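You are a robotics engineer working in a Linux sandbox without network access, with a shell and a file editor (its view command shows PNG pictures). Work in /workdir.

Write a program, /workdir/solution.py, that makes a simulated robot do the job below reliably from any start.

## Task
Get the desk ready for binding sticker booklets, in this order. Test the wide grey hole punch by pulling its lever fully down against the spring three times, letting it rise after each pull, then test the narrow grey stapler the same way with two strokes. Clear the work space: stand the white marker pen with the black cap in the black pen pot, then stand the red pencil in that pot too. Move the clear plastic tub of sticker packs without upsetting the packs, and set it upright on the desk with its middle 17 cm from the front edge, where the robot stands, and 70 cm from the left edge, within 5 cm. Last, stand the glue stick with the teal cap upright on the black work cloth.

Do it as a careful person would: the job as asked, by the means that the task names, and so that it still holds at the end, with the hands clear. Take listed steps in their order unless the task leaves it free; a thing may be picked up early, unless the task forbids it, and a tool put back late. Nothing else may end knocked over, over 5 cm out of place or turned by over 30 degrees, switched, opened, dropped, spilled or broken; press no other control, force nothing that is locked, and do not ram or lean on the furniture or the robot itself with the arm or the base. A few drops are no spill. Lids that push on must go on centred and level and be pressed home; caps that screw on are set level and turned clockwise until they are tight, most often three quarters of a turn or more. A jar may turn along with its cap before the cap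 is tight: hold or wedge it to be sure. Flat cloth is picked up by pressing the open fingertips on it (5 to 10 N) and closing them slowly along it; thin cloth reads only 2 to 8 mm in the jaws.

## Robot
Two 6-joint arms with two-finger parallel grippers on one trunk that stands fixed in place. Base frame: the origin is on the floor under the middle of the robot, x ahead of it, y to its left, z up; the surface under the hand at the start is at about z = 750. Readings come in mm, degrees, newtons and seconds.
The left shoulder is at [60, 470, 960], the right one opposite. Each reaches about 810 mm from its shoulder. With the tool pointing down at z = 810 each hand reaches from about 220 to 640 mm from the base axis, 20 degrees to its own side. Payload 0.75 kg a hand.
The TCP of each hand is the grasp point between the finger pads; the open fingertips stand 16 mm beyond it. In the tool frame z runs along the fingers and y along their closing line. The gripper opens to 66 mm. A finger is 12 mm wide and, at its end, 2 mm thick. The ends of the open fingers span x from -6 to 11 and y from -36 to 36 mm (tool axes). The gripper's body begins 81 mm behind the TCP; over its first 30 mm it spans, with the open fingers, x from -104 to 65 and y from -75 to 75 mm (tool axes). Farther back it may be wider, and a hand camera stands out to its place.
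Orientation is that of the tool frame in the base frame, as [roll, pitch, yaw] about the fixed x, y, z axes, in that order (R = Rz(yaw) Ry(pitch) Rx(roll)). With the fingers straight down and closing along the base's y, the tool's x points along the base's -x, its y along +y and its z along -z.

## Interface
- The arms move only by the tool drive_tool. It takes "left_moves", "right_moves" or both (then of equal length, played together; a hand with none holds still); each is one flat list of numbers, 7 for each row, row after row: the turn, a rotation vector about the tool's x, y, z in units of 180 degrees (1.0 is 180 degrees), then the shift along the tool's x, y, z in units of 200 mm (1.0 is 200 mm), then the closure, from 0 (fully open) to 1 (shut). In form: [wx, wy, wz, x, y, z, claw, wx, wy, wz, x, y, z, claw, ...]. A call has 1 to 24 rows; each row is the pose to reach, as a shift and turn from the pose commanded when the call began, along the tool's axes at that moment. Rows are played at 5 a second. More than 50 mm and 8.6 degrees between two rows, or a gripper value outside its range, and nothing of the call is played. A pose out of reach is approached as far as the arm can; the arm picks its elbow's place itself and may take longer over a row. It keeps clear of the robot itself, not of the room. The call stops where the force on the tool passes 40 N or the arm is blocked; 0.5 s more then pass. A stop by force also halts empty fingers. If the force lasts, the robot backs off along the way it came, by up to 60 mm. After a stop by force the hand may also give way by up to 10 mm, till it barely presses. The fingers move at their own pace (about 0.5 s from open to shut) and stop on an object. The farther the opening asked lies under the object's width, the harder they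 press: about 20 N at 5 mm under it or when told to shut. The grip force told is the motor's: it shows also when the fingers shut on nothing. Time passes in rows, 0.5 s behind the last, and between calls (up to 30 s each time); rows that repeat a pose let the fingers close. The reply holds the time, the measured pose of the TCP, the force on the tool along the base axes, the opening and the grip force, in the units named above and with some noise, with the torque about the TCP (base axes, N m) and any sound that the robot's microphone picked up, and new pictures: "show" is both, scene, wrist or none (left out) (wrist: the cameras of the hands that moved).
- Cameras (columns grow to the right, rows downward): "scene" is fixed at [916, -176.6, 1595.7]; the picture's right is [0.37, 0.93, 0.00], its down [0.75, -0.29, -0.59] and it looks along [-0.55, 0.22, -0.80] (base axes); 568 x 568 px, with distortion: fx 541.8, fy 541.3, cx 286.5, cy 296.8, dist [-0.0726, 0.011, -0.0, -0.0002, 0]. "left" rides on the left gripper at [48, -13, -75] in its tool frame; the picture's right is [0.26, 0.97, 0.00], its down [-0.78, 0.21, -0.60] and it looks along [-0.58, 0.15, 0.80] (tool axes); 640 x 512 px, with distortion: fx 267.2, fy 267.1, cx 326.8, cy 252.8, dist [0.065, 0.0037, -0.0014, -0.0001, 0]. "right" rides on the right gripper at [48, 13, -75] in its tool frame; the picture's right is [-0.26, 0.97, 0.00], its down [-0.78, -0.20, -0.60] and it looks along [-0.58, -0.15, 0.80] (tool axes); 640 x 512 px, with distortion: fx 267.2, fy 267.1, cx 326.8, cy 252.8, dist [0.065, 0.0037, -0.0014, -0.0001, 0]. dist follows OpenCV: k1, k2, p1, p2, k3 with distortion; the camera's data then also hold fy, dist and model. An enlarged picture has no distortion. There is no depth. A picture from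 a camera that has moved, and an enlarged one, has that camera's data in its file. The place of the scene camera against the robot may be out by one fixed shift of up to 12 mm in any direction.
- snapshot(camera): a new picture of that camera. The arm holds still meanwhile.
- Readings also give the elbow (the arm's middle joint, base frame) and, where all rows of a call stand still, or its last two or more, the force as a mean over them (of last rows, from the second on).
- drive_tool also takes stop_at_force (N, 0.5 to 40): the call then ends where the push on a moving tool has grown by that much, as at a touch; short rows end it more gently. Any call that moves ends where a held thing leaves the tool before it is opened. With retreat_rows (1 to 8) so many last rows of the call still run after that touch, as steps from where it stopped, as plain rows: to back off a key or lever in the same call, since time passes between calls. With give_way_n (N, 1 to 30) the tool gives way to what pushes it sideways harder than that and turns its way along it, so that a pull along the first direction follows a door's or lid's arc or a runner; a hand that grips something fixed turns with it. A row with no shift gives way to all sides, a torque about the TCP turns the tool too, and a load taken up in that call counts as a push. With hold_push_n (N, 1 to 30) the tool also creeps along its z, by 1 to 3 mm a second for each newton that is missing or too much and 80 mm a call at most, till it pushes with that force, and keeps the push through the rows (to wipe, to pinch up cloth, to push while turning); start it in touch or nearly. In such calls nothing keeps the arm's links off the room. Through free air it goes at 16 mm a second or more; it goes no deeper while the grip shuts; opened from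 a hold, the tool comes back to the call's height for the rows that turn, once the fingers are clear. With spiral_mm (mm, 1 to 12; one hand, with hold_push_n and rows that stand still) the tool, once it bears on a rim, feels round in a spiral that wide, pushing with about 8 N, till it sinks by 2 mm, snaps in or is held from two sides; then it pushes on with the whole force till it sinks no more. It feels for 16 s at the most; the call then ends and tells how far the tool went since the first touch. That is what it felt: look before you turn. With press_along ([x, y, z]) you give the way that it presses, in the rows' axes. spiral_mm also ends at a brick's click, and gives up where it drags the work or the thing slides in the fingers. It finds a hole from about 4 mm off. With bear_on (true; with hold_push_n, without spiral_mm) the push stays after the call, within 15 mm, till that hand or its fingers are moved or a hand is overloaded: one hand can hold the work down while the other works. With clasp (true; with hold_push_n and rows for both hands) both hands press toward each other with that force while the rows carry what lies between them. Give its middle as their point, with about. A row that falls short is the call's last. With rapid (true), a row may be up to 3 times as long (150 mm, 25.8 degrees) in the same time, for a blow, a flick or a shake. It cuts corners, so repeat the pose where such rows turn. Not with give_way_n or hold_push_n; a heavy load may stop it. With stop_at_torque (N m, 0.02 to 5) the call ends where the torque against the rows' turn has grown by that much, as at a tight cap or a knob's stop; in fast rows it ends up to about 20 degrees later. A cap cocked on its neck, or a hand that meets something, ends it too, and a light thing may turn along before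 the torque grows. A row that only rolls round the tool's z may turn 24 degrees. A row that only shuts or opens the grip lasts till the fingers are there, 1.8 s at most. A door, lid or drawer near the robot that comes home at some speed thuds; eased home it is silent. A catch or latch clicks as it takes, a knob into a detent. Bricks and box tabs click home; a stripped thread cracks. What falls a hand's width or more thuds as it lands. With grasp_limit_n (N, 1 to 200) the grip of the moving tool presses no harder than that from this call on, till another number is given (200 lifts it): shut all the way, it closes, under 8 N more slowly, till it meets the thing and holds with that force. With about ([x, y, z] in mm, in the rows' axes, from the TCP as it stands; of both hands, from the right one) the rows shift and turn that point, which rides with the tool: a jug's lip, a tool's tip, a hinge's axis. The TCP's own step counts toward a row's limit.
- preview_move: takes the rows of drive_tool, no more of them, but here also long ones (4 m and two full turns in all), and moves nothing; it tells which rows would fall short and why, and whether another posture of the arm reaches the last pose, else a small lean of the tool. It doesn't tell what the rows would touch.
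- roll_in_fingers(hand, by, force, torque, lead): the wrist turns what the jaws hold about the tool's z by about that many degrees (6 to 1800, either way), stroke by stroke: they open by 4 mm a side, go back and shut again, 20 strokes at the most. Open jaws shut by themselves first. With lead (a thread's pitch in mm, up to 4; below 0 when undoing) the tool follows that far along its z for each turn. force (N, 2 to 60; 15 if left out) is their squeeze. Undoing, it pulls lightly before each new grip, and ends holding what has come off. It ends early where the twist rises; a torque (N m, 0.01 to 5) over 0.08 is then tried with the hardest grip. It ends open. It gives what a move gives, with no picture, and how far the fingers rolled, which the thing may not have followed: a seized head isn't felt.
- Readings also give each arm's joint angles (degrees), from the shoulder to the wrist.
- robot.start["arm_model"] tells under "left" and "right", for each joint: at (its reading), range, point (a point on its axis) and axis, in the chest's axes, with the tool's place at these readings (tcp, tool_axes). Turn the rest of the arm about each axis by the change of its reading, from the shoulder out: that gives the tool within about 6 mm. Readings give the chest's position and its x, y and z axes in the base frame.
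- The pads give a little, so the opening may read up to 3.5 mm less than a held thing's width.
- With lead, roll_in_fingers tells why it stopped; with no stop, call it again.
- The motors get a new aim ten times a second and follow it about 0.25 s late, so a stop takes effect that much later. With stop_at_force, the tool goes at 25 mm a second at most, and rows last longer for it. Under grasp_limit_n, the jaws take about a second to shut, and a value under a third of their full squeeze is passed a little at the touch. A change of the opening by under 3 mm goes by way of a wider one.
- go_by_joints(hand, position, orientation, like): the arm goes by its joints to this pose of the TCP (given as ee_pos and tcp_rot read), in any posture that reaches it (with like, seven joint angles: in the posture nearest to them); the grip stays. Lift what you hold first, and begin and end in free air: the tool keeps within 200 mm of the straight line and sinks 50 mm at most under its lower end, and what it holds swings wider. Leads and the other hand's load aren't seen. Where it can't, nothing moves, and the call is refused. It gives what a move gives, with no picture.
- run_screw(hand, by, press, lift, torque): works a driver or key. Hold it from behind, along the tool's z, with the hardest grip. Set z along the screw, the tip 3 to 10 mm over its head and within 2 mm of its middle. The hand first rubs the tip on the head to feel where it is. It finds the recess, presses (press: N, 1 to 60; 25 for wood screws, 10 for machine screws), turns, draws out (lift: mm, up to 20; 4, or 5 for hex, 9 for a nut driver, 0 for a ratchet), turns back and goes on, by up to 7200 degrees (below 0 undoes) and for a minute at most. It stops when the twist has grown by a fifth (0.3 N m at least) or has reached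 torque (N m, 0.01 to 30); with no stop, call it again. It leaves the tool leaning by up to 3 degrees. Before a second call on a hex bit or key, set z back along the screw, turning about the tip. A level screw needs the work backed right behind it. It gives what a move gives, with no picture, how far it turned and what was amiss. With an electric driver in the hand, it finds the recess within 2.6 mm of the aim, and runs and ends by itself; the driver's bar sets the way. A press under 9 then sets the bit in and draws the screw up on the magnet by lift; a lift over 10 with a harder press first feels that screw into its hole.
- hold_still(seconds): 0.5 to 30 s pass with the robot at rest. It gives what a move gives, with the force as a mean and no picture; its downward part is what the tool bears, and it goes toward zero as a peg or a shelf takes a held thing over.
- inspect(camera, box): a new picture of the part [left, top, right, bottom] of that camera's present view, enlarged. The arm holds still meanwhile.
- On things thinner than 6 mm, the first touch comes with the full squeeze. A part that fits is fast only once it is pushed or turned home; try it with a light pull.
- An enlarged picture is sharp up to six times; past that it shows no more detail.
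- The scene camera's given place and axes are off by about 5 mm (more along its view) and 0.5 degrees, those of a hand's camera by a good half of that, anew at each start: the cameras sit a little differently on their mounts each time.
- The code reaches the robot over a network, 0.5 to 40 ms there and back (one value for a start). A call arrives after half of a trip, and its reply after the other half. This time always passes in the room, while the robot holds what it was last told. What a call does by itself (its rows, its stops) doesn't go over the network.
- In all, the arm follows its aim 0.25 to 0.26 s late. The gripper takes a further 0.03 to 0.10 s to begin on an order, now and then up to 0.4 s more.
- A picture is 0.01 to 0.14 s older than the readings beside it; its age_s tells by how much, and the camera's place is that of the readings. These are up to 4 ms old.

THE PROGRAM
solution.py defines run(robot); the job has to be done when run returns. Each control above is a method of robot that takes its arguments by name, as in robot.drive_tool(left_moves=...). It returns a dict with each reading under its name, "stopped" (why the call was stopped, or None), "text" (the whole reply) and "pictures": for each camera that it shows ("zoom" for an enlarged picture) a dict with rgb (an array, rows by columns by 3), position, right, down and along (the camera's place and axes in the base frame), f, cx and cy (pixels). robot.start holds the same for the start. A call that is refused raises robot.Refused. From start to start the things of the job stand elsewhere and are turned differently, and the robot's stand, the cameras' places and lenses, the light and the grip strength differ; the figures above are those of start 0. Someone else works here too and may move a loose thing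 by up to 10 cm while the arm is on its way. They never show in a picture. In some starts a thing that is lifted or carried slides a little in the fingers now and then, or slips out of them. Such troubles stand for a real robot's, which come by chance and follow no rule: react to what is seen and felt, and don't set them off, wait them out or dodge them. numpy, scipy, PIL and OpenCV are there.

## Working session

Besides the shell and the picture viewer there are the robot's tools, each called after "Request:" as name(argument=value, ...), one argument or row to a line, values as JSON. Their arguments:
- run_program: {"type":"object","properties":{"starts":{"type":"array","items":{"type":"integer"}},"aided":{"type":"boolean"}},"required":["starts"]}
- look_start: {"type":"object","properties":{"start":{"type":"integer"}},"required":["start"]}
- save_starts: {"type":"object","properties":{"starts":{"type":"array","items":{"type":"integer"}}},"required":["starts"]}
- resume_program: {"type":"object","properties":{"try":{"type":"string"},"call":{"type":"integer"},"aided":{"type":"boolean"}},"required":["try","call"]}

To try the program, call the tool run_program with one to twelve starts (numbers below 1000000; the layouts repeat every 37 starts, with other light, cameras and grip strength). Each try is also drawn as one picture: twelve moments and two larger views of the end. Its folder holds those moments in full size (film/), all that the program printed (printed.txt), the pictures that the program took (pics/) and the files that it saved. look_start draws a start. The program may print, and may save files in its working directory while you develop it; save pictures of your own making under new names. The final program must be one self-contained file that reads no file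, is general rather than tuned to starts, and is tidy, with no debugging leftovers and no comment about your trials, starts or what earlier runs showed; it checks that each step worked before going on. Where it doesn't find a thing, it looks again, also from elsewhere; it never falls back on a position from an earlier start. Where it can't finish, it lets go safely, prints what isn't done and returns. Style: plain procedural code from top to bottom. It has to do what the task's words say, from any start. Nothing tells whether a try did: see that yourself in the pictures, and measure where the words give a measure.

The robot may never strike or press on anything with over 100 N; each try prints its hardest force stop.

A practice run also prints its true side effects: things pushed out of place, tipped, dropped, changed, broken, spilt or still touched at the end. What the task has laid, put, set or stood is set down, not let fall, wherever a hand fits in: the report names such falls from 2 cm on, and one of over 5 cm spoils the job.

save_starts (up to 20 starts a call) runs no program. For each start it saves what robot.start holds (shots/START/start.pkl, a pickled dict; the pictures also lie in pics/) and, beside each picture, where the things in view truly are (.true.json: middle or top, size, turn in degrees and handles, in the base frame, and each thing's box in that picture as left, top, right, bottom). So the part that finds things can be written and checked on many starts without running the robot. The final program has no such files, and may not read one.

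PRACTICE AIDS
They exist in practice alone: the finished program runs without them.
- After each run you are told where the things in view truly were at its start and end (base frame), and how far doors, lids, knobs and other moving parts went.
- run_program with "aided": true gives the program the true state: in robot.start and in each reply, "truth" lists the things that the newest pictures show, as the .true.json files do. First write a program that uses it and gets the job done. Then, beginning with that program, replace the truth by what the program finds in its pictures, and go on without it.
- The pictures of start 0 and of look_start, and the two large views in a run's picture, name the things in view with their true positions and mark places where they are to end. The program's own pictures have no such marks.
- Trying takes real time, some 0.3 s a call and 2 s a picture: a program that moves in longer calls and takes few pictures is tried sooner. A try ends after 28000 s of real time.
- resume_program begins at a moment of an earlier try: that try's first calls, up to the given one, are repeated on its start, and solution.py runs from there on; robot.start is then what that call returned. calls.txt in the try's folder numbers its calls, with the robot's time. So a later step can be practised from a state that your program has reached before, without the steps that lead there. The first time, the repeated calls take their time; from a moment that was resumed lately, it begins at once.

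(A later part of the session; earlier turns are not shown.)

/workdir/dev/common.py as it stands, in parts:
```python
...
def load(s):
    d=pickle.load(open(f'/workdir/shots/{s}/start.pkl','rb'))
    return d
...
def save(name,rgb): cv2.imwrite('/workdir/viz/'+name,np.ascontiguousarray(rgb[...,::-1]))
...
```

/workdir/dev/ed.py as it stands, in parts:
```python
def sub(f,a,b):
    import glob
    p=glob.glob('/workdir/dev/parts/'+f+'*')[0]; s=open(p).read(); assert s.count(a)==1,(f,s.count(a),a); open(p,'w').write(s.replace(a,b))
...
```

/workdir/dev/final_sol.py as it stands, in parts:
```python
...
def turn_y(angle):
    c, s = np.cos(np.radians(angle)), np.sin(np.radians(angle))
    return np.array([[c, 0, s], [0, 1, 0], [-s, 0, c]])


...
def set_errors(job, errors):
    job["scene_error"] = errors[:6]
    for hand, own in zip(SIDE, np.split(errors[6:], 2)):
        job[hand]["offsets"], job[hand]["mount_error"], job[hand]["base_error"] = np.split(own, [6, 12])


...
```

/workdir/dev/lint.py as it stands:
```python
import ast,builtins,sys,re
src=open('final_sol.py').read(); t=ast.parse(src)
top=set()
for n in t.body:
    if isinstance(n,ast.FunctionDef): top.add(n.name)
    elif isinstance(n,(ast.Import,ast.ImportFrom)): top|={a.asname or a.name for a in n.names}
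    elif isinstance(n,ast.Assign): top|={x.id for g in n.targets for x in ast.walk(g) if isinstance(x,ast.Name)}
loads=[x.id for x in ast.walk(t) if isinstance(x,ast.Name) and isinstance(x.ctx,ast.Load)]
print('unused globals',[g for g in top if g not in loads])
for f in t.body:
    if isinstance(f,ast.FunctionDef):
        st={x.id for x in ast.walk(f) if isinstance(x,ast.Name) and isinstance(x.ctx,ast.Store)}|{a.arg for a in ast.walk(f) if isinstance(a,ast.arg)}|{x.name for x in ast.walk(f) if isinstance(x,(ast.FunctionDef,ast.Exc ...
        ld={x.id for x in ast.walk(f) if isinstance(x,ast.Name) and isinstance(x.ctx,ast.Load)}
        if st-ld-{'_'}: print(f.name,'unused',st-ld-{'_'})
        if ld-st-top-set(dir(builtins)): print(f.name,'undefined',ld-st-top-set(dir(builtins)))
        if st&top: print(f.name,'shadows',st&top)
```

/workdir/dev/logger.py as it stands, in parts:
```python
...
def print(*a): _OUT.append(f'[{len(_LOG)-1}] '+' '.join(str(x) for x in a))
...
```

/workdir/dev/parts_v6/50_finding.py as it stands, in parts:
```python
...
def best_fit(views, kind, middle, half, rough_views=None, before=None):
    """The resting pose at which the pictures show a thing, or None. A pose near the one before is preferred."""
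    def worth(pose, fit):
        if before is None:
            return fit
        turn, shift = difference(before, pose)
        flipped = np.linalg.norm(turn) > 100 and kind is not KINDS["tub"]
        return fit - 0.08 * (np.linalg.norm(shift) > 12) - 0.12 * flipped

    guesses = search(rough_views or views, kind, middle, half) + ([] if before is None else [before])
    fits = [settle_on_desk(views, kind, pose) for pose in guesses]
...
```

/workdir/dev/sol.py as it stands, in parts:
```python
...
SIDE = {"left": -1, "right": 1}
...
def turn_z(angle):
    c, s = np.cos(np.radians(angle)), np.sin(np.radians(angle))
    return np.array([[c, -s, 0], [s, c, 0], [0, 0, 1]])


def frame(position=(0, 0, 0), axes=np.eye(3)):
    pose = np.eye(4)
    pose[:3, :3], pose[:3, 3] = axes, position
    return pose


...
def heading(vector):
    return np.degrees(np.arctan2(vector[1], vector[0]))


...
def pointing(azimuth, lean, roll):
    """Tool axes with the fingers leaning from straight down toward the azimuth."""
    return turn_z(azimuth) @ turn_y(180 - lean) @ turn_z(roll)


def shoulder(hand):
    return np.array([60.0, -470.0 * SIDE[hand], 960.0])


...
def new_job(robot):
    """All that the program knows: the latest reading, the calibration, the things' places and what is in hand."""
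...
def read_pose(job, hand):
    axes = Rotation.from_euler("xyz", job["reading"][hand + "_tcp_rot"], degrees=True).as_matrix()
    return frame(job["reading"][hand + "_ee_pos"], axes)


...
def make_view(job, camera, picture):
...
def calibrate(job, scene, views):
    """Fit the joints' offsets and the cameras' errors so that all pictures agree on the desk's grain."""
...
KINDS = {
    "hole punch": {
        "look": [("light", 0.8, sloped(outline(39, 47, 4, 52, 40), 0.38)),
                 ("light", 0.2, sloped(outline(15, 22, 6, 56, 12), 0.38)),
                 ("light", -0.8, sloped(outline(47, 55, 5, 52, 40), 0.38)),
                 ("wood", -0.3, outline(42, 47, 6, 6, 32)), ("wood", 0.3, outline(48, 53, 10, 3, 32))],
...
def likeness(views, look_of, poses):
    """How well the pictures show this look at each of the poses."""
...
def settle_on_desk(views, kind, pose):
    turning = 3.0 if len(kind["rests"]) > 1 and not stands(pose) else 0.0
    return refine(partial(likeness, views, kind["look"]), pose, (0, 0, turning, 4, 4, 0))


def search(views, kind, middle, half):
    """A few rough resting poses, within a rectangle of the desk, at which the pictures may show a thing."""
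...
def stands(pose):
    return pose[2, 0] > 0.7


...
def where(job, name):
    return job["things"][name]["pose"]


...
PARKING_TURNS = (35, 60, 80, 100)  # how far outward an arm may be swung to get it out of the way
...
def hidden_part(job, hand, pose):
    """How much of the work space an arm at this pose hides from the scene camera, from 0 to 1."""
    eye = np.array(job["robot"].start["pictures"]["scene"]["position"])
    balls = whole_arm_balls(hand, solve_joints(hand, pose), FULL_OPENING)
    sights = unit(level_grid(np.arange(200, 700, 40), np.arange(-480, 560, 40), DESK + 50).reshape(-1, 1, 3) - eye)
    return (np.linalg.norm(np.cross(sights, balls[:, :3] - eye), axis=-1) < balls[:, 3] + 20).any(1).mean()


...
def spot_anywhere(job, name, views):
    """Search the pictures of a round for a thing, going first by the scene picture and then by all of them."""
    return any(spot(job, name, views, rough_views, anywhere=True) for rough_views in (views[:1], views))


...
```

```bash
cd /workdir/dev; ls; cat ../runs/066_start1054/pics/303_right.json; sed -n 436,582p ../solution.py; sed -n 1120,1165p ../solution.py; sed -n 1345,1380p ../solution.py
```

```text
an1.py
an2.py
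an3.py
an4.py
ba_004_start0.pkl
ba_004_start4.pkl
build.py
cal_1.npy
cal_11.npy
cal_18.npy
cal_2.npy
cal_28.npy
cal_31.npy
cal_32.npy
cal_33.npy
cal_5.npy
cal_6.npy
calls.py
cams.pkl
carve.pkl
carve.py
cases_marker.pkl
cases_pencil.pkl
cm.bak
col.py
common.py
cp.bak
ds.py
e1.py
e2.py
e3.py
e4.py
e5.py
ed.py
ends.py
exp.py
exp2.py
explore_lib.py
fast.py
final.py
final_sol.py
final_v1.py
final_v2.py
final_v3.py
final_v5.py
final_v6.py
geo.py
h1.txt
h2.txt
held_0.pkl
held_018.pkl
held_019.pkl
held_1.pkl
lint.py
logger.py
mkfast.py
mkres.py
o.sh
o1
o2
ov.py
par.sh
parts
parts_019
parts_v2
parts_v3
parts_v5
parts_v6
peek.py
pics.py
potonly.py
potset.py
r0.pkl
r1.pkl
reg0.py
reg_004_start0.pkl
reg_004_start4.pkl
replay.py
res.py
rp.py
sets.py
sh.py
sol.py
sol018.py
sol_old.py
t1.py
t10.py
t11.py
t12.py
t13.py
t14.py
t15.py
t16.py
t17.py
t18.py
t19.py
t2.py
t20.py
t21.py
t22.py
t23.py
t24.py
t25.py
t26.py
t27.py
t28.py
t29.py
t3.py
t30.py
t31.py
t32.py
t33.py
t34.py
t35.py
t36.py
t37.py
t38.py
t39.py
t4.py
t40.py
t41.py
t42.py
t43.py
t44.py
t45.py
t46.py
t47.py
t48.py
t49.py
t5.py
t50.py
t51.py
t52.py
t53.py
t54.py
t55.py
t56.py
t57.py
t58.py
t59.py
t6.py
t60.py
t61.py
t7.py
t70.py
t71.py
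t72.py
t73.py
t74.py
t75.py
t76.py
t77.py
t78.py
t79.py
t8.py
t80.py
t81.py
t82.py
t83.py
t84.py
t85.py
t86.py
t87.py
t88.py
t89.py
t9.py
t90.py
t91.py
t92.py
t93.py
t94.py
var.py
vox.pkl
x1.py
x2.py
x3.py
x4.py
x5.py
x6.py
x7.py
x8.py
x9.py
{"position": [359.0, -186.3, 947.1], "right": [-0.9715, 0.2369, -0.0095], "down": [0.1822, 0.7715, 0.6095], "along": [0.1518, 0.5904, -0.7927], "f": 267.2, "cx": 326.8, "cy": 252.8, "fy": 267.1, "dist": [0.065, 0.0037, -0.0014, -0.0001, 0], "model": "radial", "age_s": 0.074}# ------------------------------------------------------------------------------------------------ pictures

WOOD_TINT = np.float32([0.29, 0.36])  # the logarithms of red over green and of green over blue
BRIGHTEST = np.log(255 + 6)


def eye_pose(job, view):
    """The calibrated pose of the camera that took a picture."""
    if view["camera"] == "scene":
        return view["told_eye"] @ twist(job["scene_error"])
    hand, arm = view["camera"], job[view["camera"]]
    mount = np.linalg.inv(tool_at(hand, view["joints"][hand])) @ view["told_eye"]
    tool = shifted(tool_at(hand, view["joints"][hand] + arm["offsets"]), arm["base_error"])
    return tool @ mount @ twist(arm["mount_error"])


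def make_view(job, camera, picture):
    view = {"camera": camera, "rgb": np.asarray(picture["rgb"]),
            "lens": np.array([[picture["f"], 0, picture["cx"]], [0, picture.get("fy", picture["f"]), picture["cy"]],
                              [0, 0, 1]]),
            "dist": np.array(picture.get("dist", np.zeros(5)), float),
            "told_eye": frame(picture["position"], Rotation.from_matrix(
                np.transpose([picture["right"], picture["down"], picture["along"]])).as_matrix()),
            "joints": {hand: read_joints(job, hand) for hand in SIDE},
            "openings": {hand: opening_of(job, hand) for hand in SIDE}}
    view["eye"] = eye_pose(job, view)
    view["open"] = unblocked(job, view)
    view["logs"] = np.log(cv2.GaussianBlur(np.float32(view["rgb"]), (0, 0), 0.6) + 6)
    view["colours"] = colour_maps(job, view)
    return view


def look(job, camera):
    view = make_view(job, camera, job["robot"].snapshot(camera=camera)["pictures"][camera])
    job["last_view"][camera] = view
    return view


def zoom(job, camera, point, radius):
    """An enlarged picture of the surroundings of a point; None if the camera does not see it."""
    last = job["last_view"][camera]
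    height, width = last["rgb"].shape[:2]
    (u, v), depth = project(last, point), (point - last["eye"][:3, 3]) @ last["eye"][:3, 2]
    if depth < 50 or not (0 < u < width and 0 < v < height):
        return None
    half = int(np.clip(last["lens"][0, 0] * radius / depth, height / 12, height / 2 - 2))
    u, v = int(np.clip(u, half, width - half)), int(np.clip(v, half, height - half))
    reply = job["robot"].inspect(camera=camera, box=[u - half, v - half, u + half, v + half])
    return make_view(job, camera, reply["pictures"]["zoom"])


def project(view, points):
    """The pixels of points in the base frame; points behind the camera fall far outside the picture."""
    x, y, z = np.moveaxis((np.asarray(points, float) - view["eye"][:3, 3]) @ view["eye"][:3, :3], -1, 0)
    k1, k2, p1, p2, _ = view["dist"]
    ahead = z > 0.35 * np.hypot(x, y)
    x, y = x / np.where(ahead, z, 1e9), y / np.where(ahead, z, 1e9)
    r2 = x * x + y * y
    scale = 1 + k1 * r2 + k2 * r2 * r2
    u = view["lens"][0, 0] * (x * scale + 2 * p1 * x * y + p2 * (r2 + 2 * x * x)) + view["lens"][0, 2]
    v = view["lens"][1, 1] * (y * scale + p1 * (r2 + 2 * y * y) + 2 * p2 * x * y) + view["lens"][1, 2]
    return np.where(ahead[..., None], np.stack([u, v], -1), -9999)


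def sample(image, pixels):
    grid = np.float32(pixels if pixels.ndim == 3 else pixels[None])
    values = cv2.remap(image, grid[..., 0], grid[..., 1], cv2.INTER_LINEAR)
    return values if pixels.ndim == 3 else values[0]


def level_grid(xs, ys, z):
    return np.stack(np.broadcast_arrays(xs[:, None], ys[None, :], z), -1).astype(float)


def ramp(values, low, high):
    return np.clip((values - low) / (high - low), 0, 1)


def wood_in(job, view, tones):
    """The tint and the level of the desk's wood in a picture. A camera's first guess is taken in front of the robot."""
    if view["camera"] not in job["wood"]:
        pixels = project(view, level_grid(np.arange(200, 480, 8), np.arange(-500, 700, 8), DESK))
        job["wood"][view["camera"]] = np.median(sample(tones, pixels)[sample(view["open"], pixels) > 0], axis=0)
    for spread in (0.14, 0.1):
        like = (np.abs(tones - job["wood"][view["camera"]]) < [spread, spread, 0.9]).all(-1) & (view["open"] > 0)
        if like.mean() > 0.05:
            job["wood"][view["camera"]] = np.median(tones[like], axis=0)
    return job["wood"][view["camera"]]


def colour_maps(job, view):
    """How much each pixel is of each colour, from 0 to 255, judged against the desk's wood in the same picture."""
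    tones = view["logs"] @ np.float32([[1, 0, 1 / 3], [-1, 1, 1 / 3], [0, -1, 1 / 3]])
    wood = wood_in(job, view, tones)
    (a, b, level), white = np.moveaxis(tones - wood, -1, 0), min(0.65, 0.7 * (BRIGHTEST - wood[2]))
    greyness = -(a * WOOD_TINT[0] + b * WOOD_TINT[1]) / (WOOD_TINT @ WOOD_TINT)
    redness = (a * WOOD_TINT[1] - b * WOOD_TINT[0]) / np.linalg.norm(WOOD_TINT)
    grey = ramp(greyness, 0.45, 0.8) * ramp(greyness, 1.7, 1.35) * ramp(np.abs(redness), 0.25, 0.15)
    maps = {"wood": ramp(greyness, 0.7, 0.35) * ramp(greyness, -0.8, -0.5) * ramp(np.abs(redness), 0.2, 0.1),
            "light": grey * ramp(level, -0.15, 0.25), "white": grey * ramp(level, 0.3 * white, white),
            "dark": np.maximum(grey * ramp(level, 0.0, -0.4), ramp(level, -0.9, -1.3)),
            "red": ramp(redness, 0.12, 0.35) * ramp(greyness, 0.9, 0.6),
            "bright": ramp(level, -0.1, 1.5 * white) * ramp(greyness, 0.3, 0.7),
            "teal": ramp(a, -0.55, -0.85) * ramp(np.abs(b + 0.36), 0.3, 0.18), "blue": ramp(b, -0.6, -0.85),
            "green": ramp(a, -0.4, -0.55) * ramp(b, -0.2, 0), "yellow": ramp(b, 0.3, 0.6) * ramp(a, -0.4, -0.25)}
    return {name: np.uint8(255.5 * image) for name, image in maps.items()}


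def unblocked(job, view):
    """1 where a picture shows neither the arms nor the camera's own fingers."""
    mask = np.ones(view["rgb"].shape[:2], np.uint8)
    for hand in SIDE:
        joints, opening = as_true(job, hand, view["joints"][hand]), view["openings"][hand]
        if hand == view["camera"]:
            wedge = np.array([[x * half, opening / 2 + y, z] for x in (-1, 1) for z, half, reach in
                              ((19, 9, 6), (-20, 14, 26), (-38, 18, 60), (-72, 24, 70)) for y in (-3, reach)])
            for sign in (-1, 1):
                rays = place(np.linalg.inv(view["eye"]) @ tool_at(hand, joints), wedge * [1, sign, 1])
                pixels = rays[:, :2] / np.maximum(rays[:, 2:], 2) * view["lens"][0, 0] + view["lens"][:2, 2]
                cv2.fillConvexPoly(mask, cv2.convexHull(np.int32(np.clip(pixels, -2e4, 2e4))), 0)
        else:
            balls = whole_arm_balls(hand, joints, opening)
            depths = (balls[:, :3] - view["eye"][:3, 3]) @ view["eye"][:3, 2]
            for pixel, radius, depth in zip(project(view, balls[:, :3]), balls[:, 3], depths):
                if pixel[0] > -9000:
                    cv2.circle(mask, np.int32(pixel), int(view["lens"][0, 0] * (1.2 * radius + 2) / depth), 0, -1)
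    return mask


def gather(views, colour, points):
    """The mean colour value of points over the views that show them, and how many views do."""
    total, count = 0, 0
    clear_of_stand = (points[..., 0] > STAND_FRONT) | (np.abs(points[..., 1]) > STAND_SIDE)
    for view in views:
        pixels = project(view, points)
        shown = np.float32(sample(view["open"], pixels) * clear_of_stand)
        total, count = total + shown * sample(view["colours"][colour], pixels), count + shown
    return total / 255 / np.maximum(count, 1), count


# --------------------------------------------------------------------------------------------- calibration

GRAIN_STEP = 1.5
GRAIN_XS, GRAIN_YS = np.arange(80, 900, GRAIN_STEP), np.arange(-850, 950, GRAIN_STEP)


def grain(view):

# ------------------------------------------------------------------------------------ taking and letting go

def holds(job):
    """Whether the fingers still stand as far apart as the thing is wide. The tub may pry them open a little."""
    grip = job["grip"]
    if grip is None:
        return False
    widest = grip["width"] + (11 if grip["name"] == "tub" else 4)
    return max(0.45, grip["width"] - 5) < opening_of(job, grip["hand"]) < widest


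def check_grip(job, stopped=None):
    if not holds(job):
        raise RuntimeError(f"the {job['grip']['name']} is not in the fingers")
    if stopped:
        raise RuntimeError(f"the hand was stopped with the {job['grip']['name']}")


def reach_down(job, name, hand, pose):
    """Lower the open fingers round a thing. A canted hand stays higher by as much as its lower finger stands out."""
    low = shifted(pose, opening_of(job, hand) / 2 * abs(pose[2, 1]) * UP)
    if move(job, hand, low, step=4.0, learn=False) or true_pose(job, hand)[2, 3] - low[2, 3] > 8:
        raise RuntimeError(f"the fingers did not get down to the {name}")
    ease_off(job, hand)


def take(job, name, hand, pose, width, opening, shape, clear):
    """Shut the fingers round a thing, coming from a height that clears it. Its shape is spheres in its own frame."""
    set_fingers(job, hand, opening)
    if move(job, hand, shifted(pose, clear * UP), within=1.5):
        raise RuntimeError(f"the hand was stopped over the {name}")
    last_look(job, name, hand)
    reach_down(job, name, hand, pose)
    if abs(pose[2, 1]) > 0.2:
        set_fingers(job, hand, width + 4)
        reach_down(job, name, hand, pose)
    set_fingers(job, hand, 0)
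    held = np.linalg.inv(true_pose(job, hand)) @ where(job, name)
    job["grip"] = {"name": name, "hand": hand, "width": width, "opening": opening, "held": held, "shape": shape,
                   "home": true_pose(job, hand)}
    del job["things"][name]
    check_grip(job)


def held_pose(job):


def cornered(job, name, taker, bound_for):
    """Whether a rod reaches in under the robot's stand, or lies where no hand gets round it."""
    rod = where(job, name)
    return (block_gaps(carry_balls(rod, rod_shape(name)), ROBOT_BLOCKS).min() < 0
            or not (best_end_grip(job, name, taker, rod, bound_for) or plan_relay(job, name, taker, bound_for)))


def take_by_end(job, name, taker, bound_for):
    """Pick a lying rod up by an end; where it lies awkwardly, rake it out or lay it somewhere better first."""
    def plan(job, name):
        grip = best_end_grip(job, name, taker, where(job, name), bound_for)
        awkward = grip is None or grip[0] < KINDS[name]["good_grip"] and not relaid
        job["relay"] = plan_relay(job, name, taker, bound_for) if awkward else None
        if job["relay"] is None and grip is None:
            raise RuntimeError(f"no hand gets at the {name}")
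        return (taker, grip[1]) if job["relay"] is None else job["relay"][:2]

    if cornered(job, name, taker, bound_for) and not rakes(job, name):
        find_again(job, name)
    for _ in range(2):
        if cornered(job, name, taker, bound_for) and rakes(job, name):
            rake_out(job, name)
            refresh(job)
    for relaid in (False, True, True):
        hand, pose = approach(job, name, plan, 55)
        end = np.sign(place(np.linalg.inv(where(job, name)), place(pose, PINCH))[0])
        take_rod(job, name, hand, pose)
        if job["relay"] is None:
            job["held_end"][name] = end
            return
        carry(job, shifted(job["relay"][2], 25 * UP), within=2.0)
        set_down(job, shifted(job["relay"][2], 1.5 * UP))
    raise RuntimeError(f"the {name} could not be taken by an end")
```

Request:
save_starts(
  starts=[1054],
)

```text
shots/1054: start.pkl, pics/000_scene.true.json, pics/000_right.true.json, pics/000_left.true.json
```

```bash
cd /workdir/dev; sed -n 88,126p ../solution.py; sed -n 230,274p ../solution.py; sed -n 612,654p ../solution.py; cat rp.py | head -50; cat final.py | head -40
```

```text
    return turn_z(azimuth) @ turn_y(180 - lean) @ turn_z(roll)


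def shoulder(hand):
    return np.array([60.0, -470.0 * SIDE[hand], 960.0])


def elbow(hand, joints):
    return shoulder(hand) + turn_z(SIDE[hand] * joints[0]) @ turn_y(joints[1]) @ UPPER_ARM


def tool_at(hand, joints):
    side = SIDE[hand]
    forearm = turn_z(side * joints[0]) @ turn_y(joints[1] + joints[2])
    axes = forearm @ turn_z(side * joints[3]) @ turn_y(joints[4]) @ turn_z(side * joints[5])
    return frame(elbow(hand, joints) + FOREARM * forearm[:, 2] + HAND_LENGTH * axes[:, 2], axes)


def solve_joints(hand, pose):
    """The elbow-up joint angles for a tool pose; a pose out of reach gives a stretched arm."""
    side, upper = SIDE[hand], np.linalg.norm(UPPER_ARM)
    wrist = pose[:3, 3] - HAND_LENGTH * pose[:3, 2] - shoulder(hand)
    reach = np.clip(np.linalg.norm(wrist), 20, upper + FOREARM - 1e-6)
    bend = np.degrees(np.arccos((reach ** 2 - upper ** 2 - FOREARM ** 2) / (2 * upper * FOREARM)))
    rise = np.degrees(np.arccos((reach ** 2 + upper ** 2 - FOREARM ** 2) / (2 * upper * reach)))
    pitch = heading([wrist[2], np.hypot(wrist[0], wrist[1])]) - rise
    crank = heading(UPPER_ARM[[2, 0]])
    rest = (turn_z(heading(wrist)) @ turn_y(pitch + bend)).T @ pose[:3, :3]
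    return np.array([side * heading(wrist), pitch - crank, bend + crank, side * heading(rest[:2, 2]),
                     np.degrees(np.arccos(np.clip(rest[2, 2], -1, 1))), side * heading([-rest[2, 0], rest[2, 1]])])


def reach_joints(hand, pose):
    """The joint angles for a pose that lies well within the arm's range, or None."""
    joints = solve_joints(hand, pose)
    usable = (joints > JOINT_LOW).all() and (joints < JOINT_HIGH).all() and joints[2] > 28
    return joints if usable else None


LIGHT_SQUEEZE, FULL_SQUEEZE = 1.5, 200.0  # limits for the grip in newtons; the larger one means none


def new_job(robot):
    """All that the program knows: the latest reading, the calibration, the things' places and what is in hand."""
    job = {"robot": robot, "reading": robot.start, "things": {}, "scene_error": np.zeros(6), "wood": {},
           "last_view": {}, "grip": None, "keep_out": [UNSURVEYED], "berth": 13.0, "tub_front": np.array([-1.0, 0, 0]),
           "strokes": {}, "held_end": {}, "potted": {}, "before": {}, "contents": {}}
    for hand in SIDE:
        job[hand] = {"aim": read_pose(job, hand), "closure": 0.0, "direction": np.zeros(6),
                     "lag": {1: -STICTION, -1: STICTION}, "weight": 0.0,
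                     "offsets": np.zeros(6), "mount_error": np.zeros(6), "base_error": np.zeros(3)}
    return job


def read_pose(job, hand):
    axes = Rotation.from_euler("xyz", job["reading"][hand + "_tcp_rot"], degrees=True).as_matrix()
    return frame(job["reading"][hand + "_ee_pos"], axes)


def read_joints(job, hand):
    return solve_joints(hand, read_pose(job, hand))


def as_true(job, hand, joints):
    """The joint angles of a faultless arm that would stand where this arm does when it reads these."""
    return solve_joints(hand, shifted(tool_at(hand, joints + job[hand]["offsets"]), job[hand]["base_error"]))


def as_read(job, hand, joints):
    return solve_joints(hand, shifted(tool_at(hand, joints), -job[hand]["base_error"])) - job[hand]["offsets"]


def true_joints(job, hand):
    return as_true(job, hand, read_joints(job, hand))


def true_pose(job, hand):
    return tool_at(hand, true_joints(job, hand))


def opening_of(job, hand):
    return job["reading"][hand + "_gripper_width"]


    return sight_lines(scene, pairs[:, 0]), sight_lines(view, pairs[:, 1])


def set_errors(job, errors):
    job["scene_error"] = errors[:6]
    for hand, own in zip(SIDE, np.split(errors[6:], 2)):
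        job[hand]["offsets"], job[hand]["mount_error"], job[hand]["base_error"] = np.split(own, [6, 12])


def mismatch(job, scene, view, pairs):
    """By how many thousandths of a radian the hand camera's sight lines miss the spots."""
    eye = eye_pose(job, scene)
    rays = pairs[0] @ eye[:3, :3].T
    spots = eye[:3, 3] + rays * (DESK - eye[2, 3]) / rays[:, 2:]
    return 1000 * (unit(place(np.linalg.inv(eye_pose(job, view)), spots)) - pairs[1])


def calibrate(job, scene, views):
    """Fit the joints' offsets and the cameras' errors so that all pictures agree on the desk's grain."""
    spread = np.r_[0.5, 0.5, 0.5, 11, 11, 11,
                   np.tile([1, 0.5, 0.6, 3.5, 2, 2.5, 0.3, 0.3, 0.3, 2.5, 2.5, 3.5, 4, 4, 3], 2)]

    def residuals(errors, matches, scale):
        set_errors(job, errors * spread)
        misses = [mismatch(job, scene, view, pairs) / scale for view, pairs in matches]
        return np.concatenate([(miss / (1 + (miss ** 2).sum(1, keepdims=True)) ** 0.42).ravel() * 0.5
                               for miss in misses] + [errors])

    errors = np.zeros(len(spread))
    for reach, scales in ((45, (60, 15, 5)), (12, (8, 2.5)), (4, (2,))):
        matches = [(view, match_grain(scene, view, reach)) for view in views]
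        for scale in scales:
            errors = least_squares(residuals, errors, args=(matches, scale), max_nfev=25, ftol=1e-4).x
        set_errors(job, errors * spread)
        for view in [scene] + views:
            view["eye"] = eye_pose(job, view)
    for view in [scene] + views:
        view["open"] = unblocked(job, view)
    agreed = [view["camera"] for view, pairs in matches
              if (np.linalg.norm(mismatch(job, scene, view, pairs), axis=1) < 5).sum() >= 15]
    return all(agreed.count(hand) >= 3 for hand in SIDE)


from ds import *
def replay(d):
    L=runlog(d); job=new_job(R0(L[0])); set_errors(job,L[0]['errors']); V={}
    for e in L:
        if 'left_ee_pos' in e: job['reading']=e; last=e
        e['reading']=last
    return L,job
def view_at(L,job,n):
    e=L[n]; job['reading']=e['reading']; (c,p),=e['pictures'].items()
    return make_view(job,e['kw']['camera'],p)
def true_of(L,n,name): return [t for t in L[n].get('truth',[]) if t['name']==name]
import glob,re,ast
src=''.join(open(f).read() for f in sorted(glob.glob('/workdir/dev/parts/*.py')))
out=''.join(l for l in src.splitlines(True) if not re.match(r'\s*(TRACE|TRUE)\(',l))
assert 'TRACE' not in out and 'TRUE' not in out; ast.parse(out)
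open('/workdir/dev/final_sol.py','w').write(out)
```

```bash
cd /workdir/dev; cat > nolog.py <<'EOF'
# rebuild the views of a run that has no log
import sys,glob,json,pickle,cv2,numpy as np,importlib,os
S=importlib.import_module(os.environ.get('MOD','final_v6'))
globals().update({k:v for k,v in vars(S).items() if not k.startswith('__')})
np.set_printoptions(precision=2,suppress=True,linewidth=200)
class R0:
    def __init__(s,st): s.start=st
def eye_of(p): return frame(p['position'],Rotation.from_matrix(np.transpose([p['right'],p['down'],p['along']])).as_matrix())
def setup(d,start):
    st=pickle.load(open(f'/workdir/shots/{start}/start.pkl','rb')); job=new_job(R0(st))
    mounts={h:np.linalg.inv(read_pose(job,h))@eye_of(st['pictures'][h]) for h in SIDE}
    def parked(hand):
        poses=[frame(shoulder(hand),turn_z(-SIDE[hand]*t))@frame((269,0,90),pointing(0,0,0)) for t in PARKING_TURNS]
        return poses[np.argmin([hidden_part(job,hand,p)+0.01*k for k,p in enumerate(poses)])]
    def pic(n):
        f=glob.glob(f'/workdir/runs/{d}/pics/{n:03d}_*.png')[0]; p=json.load(open(f[:-4]+'.json')); p['rgb']=cv2.imread(f)[...,::-1].copy()
        return f[:-4].split('_')[-1],p
    def view(n,like=None,opening=66):
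        cam,p=pic(n); poses={h:parked(h) for h in SIDE}; c2,p2=(cam,p) if like is None else pic(like)
        if c2 in SIDE: poses[c2]=eye_of(p2)@np.linalg.inv(mounts[c2])
        r={}
        for h in SIDE:
            r[h+'_ee_pos']=poses[h][:3,3]; r[h+'_tcp_rot']=Rotation.from_matrix(poses[h][:3,:3]).as_euler('xyz',degrees=True); r[h+'_gripper_width']=opening if h==c2 else 66
        job['reading']=r
        return make_view(job,'scene' if cam=='zoom' else cam,p)
    return job,view
EOF
cat > t95.py <<'EOF'
from nolog import *
job,view=setup('066_start1054',1054)
vs=[view(n) for n in (7,11,13,16,18,21,23,26,32,34,37,39,42,44)]
print(calibrate(job,vs[0],vs[1:]))
np.save('err1054.npy',np.concatenate([job['scene_error']]+[job[h][k] for h in SIDE for k in('offsets','mount_error','base_error')]))
K=KINDS['glue stick']; print(spot_anywhere(job,'glue stick',vs),where(job,'glue stick')[:3,3]); before=where(job,'glue stick')
for label,V in (('survey',vs),('295',[view(295)]),('298',[view(298),view(299,298)]),('303',[view(303,opening=50),view(304,303,50)]),('307',[view(307)]),('308',[view(308)]),('353',[view(353,opening=50),view(354,353,50)])):
    print(label)
    for g in search(V,K,before[:2,3],(125,125))+[before]:
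        p,f=settle_on_desk(V,K,g); print('   ',p[:3,3],stands(p),round(heading(p[:2,0])),round(f,2),[round(float(likeness(V,[l],p[None])[0]),2) for l in K['look']])
EOF
python3 t95.py
```

```text
True
True [ 375.06 -144.4   798.5 ]
survey
    [ 375.09 -143.93  798.5 ] True 0 0.61 [0.61, -0.07, -0.06, 0.16, -0.03]
    [353.53 -81.09 762.5 ] False -111 0.22 [0.09, -0.03, 0.0, 0.29, -0.13]
    [374.97 -88.75 762.5 ] False -57 0.19 [0.06, -0.03, -0.0, 0.28, -0.13]
    [ 375.04 -144.4   798.5 ] True 180 0.61 [0.61, -0.07, -0.07, 0.16, -0.03]
295
    [ 375.55 -144.76  798.5 ] True 0 0.72 [0.65, -0.08, -0.02, 0.19, -0.02]
    [313.39 -91.41 762.5 ] False -41 0.69 [0.65, -0.11, -0.0, 0.26, -0.11]
    [ 354.5  -125.27  762.5 ] False 140 0.68 [0.65, -0.12, -0.0, 0.18, -0.03]
    [ 375.38 -144.52  798.5 ] True 180 0.7 [0.64, -0.07, -0.02, 0.18, -0.02]
298
    [ 376.13 -143.6   798.5 ] True 0 0.58 [0.61, -0.07, -0.06, 0.11, -0.01]
    [307.3  -84.97 762.5 ] False -39 0.46 [0.37, -0.06, -0.03, 0.29, -0.11]
    [ 350.98 -121.45  762.5 ] False 139 0.4 [0.38, -0.06, -0.01, 0.11, -0.02]
    [ 374.48 -142.47  798.5 ] True 180 0.58 [0.61, -0.05, -0.07, 0.1, -0.01]
303
    [311.95 -87.95 762.5 ] False -40 0.7 [0.58, -0.11, -0.01, 0.27, -0.03]
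    [ 351.34 -120.29  762.5 ] False 138 0.57 [0.61, -0.13, -0.01, 0.11, -0.02]
    [ 375.03 -142.39  798.5 ] True 0 0.58 [0.59, -0.08, -0.03, 0.11, -0.01]
    [ 374.04 -142.12  798.5 ] True 180 0.58 [0.6, -0.07, -0.04, 0.11, -0.01]
307
    [ 375.53 -144.7   798.5 ] True 0 0.72 [0.66, -0.08, -0.02, 0.19, -0.02]
    [313.56 -91.17 762.5 ] False -41 0.7 [0.66, -0.11, -0.0, 0.26, -0.11]
    [ 354.57 -125.35  762.5 ] False 140 0.68 [0.65, -0.13, -0.0, 0.18, -0.03]
    [ 375.4  -144.53  798.5 ] True 180 0.71 [0.64, -0.07, -0.02, 0.18, -0.02]
308
    [ 375.71 -144.79  798.5 ] True 0 0.72 [0.65, -0.08, -0.02, 0.19, -0.02]
    [313.51 -91.25 762.5 ] False -41 0.69 [0.65, -0.11, -0.0, 0.26, -0.11]
    [ 354.58 -125.24  762.5 ] False 140 0.68 [0.65, -0.12, -0.0, 0.18, -0.03]
    [ 375.37 -144.47  798.5 ] True 180 0.7 [0.64, -0.07, -0.02, 0.18, -0.02]
353
    [311.39 -87.75 762.5 ] False -39 0.67 [0.58, -0.12, -0.01, 0.27, -0.05]
    [ 350.64 -120.91  762.5 ] False 140 0.56 [0.61, -0.14, -0.01, 0.11, -0.02]
    [ 374.69 -142.4   798.5 ] True 0 0.58 [0.6, -0.08, -0.04, 0.11, -0.01]
    [ 374.14 -142.28  798.5 ] True 180 0.58 [0.6, -0.07, -0.05, 0.11, -0.01]
```

```bash
cd /workdir/dev; cat ed.py; python3 - <<'EOF'
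p='parts/50_finding.py'; s=open(p).read()
old='''        flipped = np.linalg.norm(turn) > 100 and kind is not KINDS["tub"]
        return fit - 0.08 * (np.linalg.norm(shift) > 12) - 0.12 * flipped
'''
new='''        flipped = np.linalg.norm(turn) > 100 and kind is not KINDS["tub"]
        fallen = stands(before) and not stands(pose)
        return fit - 0.08 * (np.linalg.norm(shift) > 12) - 0.12 * (flipped or fallen)
'''
assert s.count(old)==1; open(p,'w').write(s.replace(old,new))
EOF
python3 final.py; python3 lint.py; diff final_sol.py final_v6.py; cp final_sol.py final_v7.py
cat > t96.py <<'EOF'
from nolog import *
job,view=setup('066_start1054',1054); set_errors(job,np.load('err1054.npy'))
for n in (7,32,34): view(n)
K=KINDS['glue stick']
for label,V in (('295',[view(295)]),('298',[view(298),view(299,298)]),('303',[view(303,opening=50),view(304,303,50)]),('353',[view(353,opening=50),view(354,353,50)]),('zoom only',[view(299,298)])):
    out=[]
    for xy in ((375,-144),(378,-141),(420,-200),(330,-190)):
        for yaw in (0,180):
            b=frame((*xy,798.5),turn_z(yaw)@turn_y(-90)); p=best_fit(V,K,xy,(125,125),None,b); out.append('%d,%d%s'%(p[0,3],p[1,3],'' if stands(p) else ' LYING'))
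    print(label,out)
EOF
echo v6; MOD=final_v6 python3 t96.py; echo v7; MOD=final_v7 python3 t96.py; grep -l "fallen over" ../runs/*/out.txt ../runs/*/printed.txt 2>/dev/null
```

```text
def sub(f,a,b):
    import glob
    p=glob.glob('/workdir/dev/parts/'+f+'*')[0]; s=open(p).read(); assert s.count(a)==1,(f,s.count(a),a); open(p,'w').write(s.replace(a,b))
def swap(f,a,b,new):
    import glob
    p=glob.glob('/workdir/dev/parts/'+f+'*')[0]; s=open(p).read(); i=s.index(a); j=s.index(b,i) if b else len(s); open(p,'w').write(s[:i]+new+s[j:])
unused globals ['run']
834,835c834
<         fallen = stands(before) and not stands(pose)
<         return fit - 0.08 * (np.linalg.norm(shift) > 12) - 0.12 * (flipped or fallen)
---
>         return fit - 0.08 * (np.linalg.norm(shift) > 12) - 0.12 * flipped
v6
295 ['375,-144', '375,-144', '375,-144', '375,-144', '375,-144', '375,-144', '375,-144', '375,-144']
298 ['376,-143', '374,-142', '376,-143', '374,-142', '376,-143', '374,-142', '376,-143', '374,-142']
303 ['311,-87 LYING', '374,-142', '311,-87 LYING', '374,-142', '311,-87 LYING', '311,-87 LYING', '312,-87 LYING', '312,-87 LYING']
353 ['311,-87 LYING', '374,-142', '311,-87 LYING', '374,-142', '311,-87 LYING', '350,-120 LYING', '311,-87 LYING', '311,-87 LYING']
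zoom only ['376,-143', '374,-142', '375,-143', '374,-142', '375,-143', '374,-142', '375,-143', '374,-142']
v7
295 ['375,-144', '375,-144', '375,-144', '375,-144', '375,-144', '375,-144', '375,-144', '375,-144']
298 ['376,-143', '374,-142', '376,-143', '374,-142', '376,-143', '374,-142', '376,-143', '374,-142']
303 ['375,-142', '374,-142', '375,-142', '374,-142', '375,-142', '311,-87 LYING', '375,-142', '312,-87 LYING']
353 ['374,-142', '374,-142', '374,-142', '374,-142', '374,-142', '311,-87 LYING', '374,-142', '311,-87 LYING']
zoom only ['376,-143', '374,-142', '375,-143', '374,-142', '375,-143', '374,-142', '375,-143', '374,-142']
```

```bash
cd /workdir/dev; python3 - <<'EOF'
from ed import sub
sub('50','- 0.12 * (flipped or fallen)','- max(0.12 * flipped, 0.16 * fallen)')
EOF
python3 final.py; python3 lint.py; diff final_sol.py final_v6.py; cp final_sol.py final_v7.py; rm -rf parts_v7; cp -r parts parts_v7; MOD=final_v7 python3 t96.py; cp final_v7.py ../solution.py; cmp ../solution.py final_v7.py && echo installed
```

```text
unused globals ['run']
834,835c834
<         fallen = stands(before) and not stands(pose)
<         return fit - 0.08 * (np.linalg.norm(shift) > 12) - max(0.12 * flipped, 0.16 * fallen)
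---
>         return fit - 0.08 * (np.linalg.norm(shift) > 12) - 0.12 * flipped
295 ['375,-144', '375,-144', '375,-144', '375,-144', '375,-144', '375,-144', '375,-144', '375,-144']
298 ['376,-143', '374,-142', '376,-143', '374,-142', '376,-143', '374,-142', '376,-143', '374,-142']
303 ['375,-142', '374,-142', '375,-142', '374,-142', '375,-142', '311,-87 LYING', '375,-142', '312,-87 LYING']
353 ['374,-142', '374,-142', '374,-142', '374,-142', '374,-142', '311,-87 LYING', '374,-142', '311,-87 LYING']
zoom only ['376,-143', '374,-142', '375,-143', '374,-142', '375,-143', '374,-142', '375,-143', '374,-142']
installed
```

```bash
cd /workdir/dev; python3 - <<'EOF'
from ed import sub
sub('50','> 100 and kind is not KINDS["tub"]\n','> 100 and kind is not KINDS["tub"] and not stands(pose)\n')
EOF
python3 final.py; python3 lint.py; diff final_sol.py final_v6.py; cp final_sol.py final_v7.py; rm -rf parts_v7; cp -r parts parts_v7; MOD=final_v7 python3 t96.py; cp final_v7.py ../solution.py; cmp ../solution.py final_v7.py && echo installed
```

```text
unused globals ['run']
833,835c833,834
<         flipped = np.linalg.norm(turn) > 100 and kind is not KINDS["tub"] and not stands(pose)
<         fallen = stands(before) and not stands(pose)
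<         return fit - 0.08 * (np.linalg.norm(shift) > 12) - max(0.12 * flipped, 0.16 * fallen)
---
>         flipped = np.linalg.norm(turn) > 100 and kind is not KINDS["tub"]
>         return fit - 0.08 * (np.linalg.norm(shift) > 12) - 0.12 * flipped
295 ['375,-144', '375,-144', '375,-144', '375,-144', '375,-144', '375,-144', '375,-144', '375,-144']
298 ['374,-142', '374,-142', '374,-142', '374,-142', '374,-142', '374,-142', '374,-142', '374,-142']
303 ['375,-142', '374,-142', '375,-142', '374,-142', '375,-142', '375,-142', '375,-142', '375,-142']
353 ['374,-142', '374,-142', '374,-142', '374,-142', '374,-142', '374,-142', '374,-142', '374,-142']
zoom only ['374,-142', '374,-142', '374,-142', '374,-142', '374,-142', '374,-142', '374,-142', '374,-142']
installed
```

```bash
cd /workdir/dev; grep -n -A6 "^def nearest_rest" final_v7.py; grep -n "note(job" final_v7.py; python3 - <<'EOF'
from ed import sub
sub('50','''    if len(kind["rests"]) > 1:
        pose = max(fits, key=lambda found: found[1])[0]
        fits.append(''','''    pose = max(fits, key=lambda found: found[1])[0]
    if len(kind["rests"]) > 1 and not stands(pose):
        fits.append(''')
EOF
python3 final.py; python3 lint.py; diff final_sol.py final_v6.py; cp final_sol.py final_v7.py
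sed -i "s/for yaw in (0,180)/for yaw in (0,)/; s/'' if stands(p) else/' turn %d'%np.linalg.norm(difference(b,p)[0]) if stands(p) else/" t96.py; MOD=final_v7 python3 t96.py; MOD=final_v7 python3 t95.py | head -7
```

```text
1184:def nearest_rest(name, pose):
1185-    """The pose in which a thing would rest on the desk right under this one."""
1186-    rest = min(KINDS[name]["rests"], key=lambda rest: abs(rest[2, 0] - pose[2, 0]))
1187-    return frame((*pose[:2, 3], rest[2, 3]), rest[:3, :3] if stands(rest) else turn_z(heading(pose[:2, 0])))
1188-
1189-
1190-def release(job, opening, away):
850:def note(job, name, pose):
866:        note(job, name, pose)
999:        note(job, name, before)
1037:    note(job, name, before)
1198:        note(job, name, rest)
1329:    note(job, name, shifted(rod, way / 2))
1824:    note(job, "tub", shifted(where(job, "tub"), drawn))
unused globals ['run']
833,835c833,834
<         flipped = np.linalg.norm(turn) > 100 and kind is not KINDS["tub"] and not stands(pose)
<         fallen = stands(before) and not stands(pose)
<         return fit - 0.08 * (np.linalg.norm(shift) > 12) - max(0.12 * flipped, 0.16 * fallen)
---
>         flipped = np.linalg.norm(turn) > 100 and kind is not KINDS["tub"]
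>         return fit - 0.08 * (np.linalg.norm(shift) > 12) - 0.12 * flipped
839,840c838,839
<     pose = max(fits, key=lambda found: found[1])[0]
<     if len(kind["rests"]) > 1 and not stands(pose):
---
>     if len(kind["rests"]) > 1:
>         pose = max(fits, key=lambda found: found[1])[0]
295 ['375,-144 turn 0', '375,-144 turn 0', '375,-144 turn 0', '375,-144 turn 0']
298 ['376,-143 turn 0', '376,-143 turn 0', '376,-143 turn 0', '376,-143 turn 0']
303 ['375,-142 turn 0', '375,-142 turn 0', '375,-142 turn 0', '375,-142 turn 0']
353 ['374,-142 turn 0', '374,-142 turn 0', '374,-142 turn 0', '374,-142 turn 0']
zoom only ['376,-143 turn 0', '375,-143 turn 0', '375,-143 turn 0', '375,-143 turn 0']
True
True [ 375.07 -143.94  798.5 ]
survey
    [ 375.06 -143.94  798.5 ] True 0 0.61 [0.61, -0.07, -0.06, 0.16, -0.03]
    [353.38 -81.38 762.5 ] False -111 0.22 [0.09, -0.03, 0.0, 0.29, -0.13]
    [374.95 -88.73 762.5 ] False -57 0.19 [0.06, -0.03, -0.0, 0.28, -0.13]
    [ 375.04 -143.95  798.5 ] True 0 0.61 [0.61, -0.07, -0.06, 0.16, -0.03]
```

```bash
cd /workdir/dev; rm -rf parts_v7; cp -r parts parts_v7; cp final_v7.py ../solution.py; cmp ../solution.py final_sol.py && echo installed
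```

```text
installed
```

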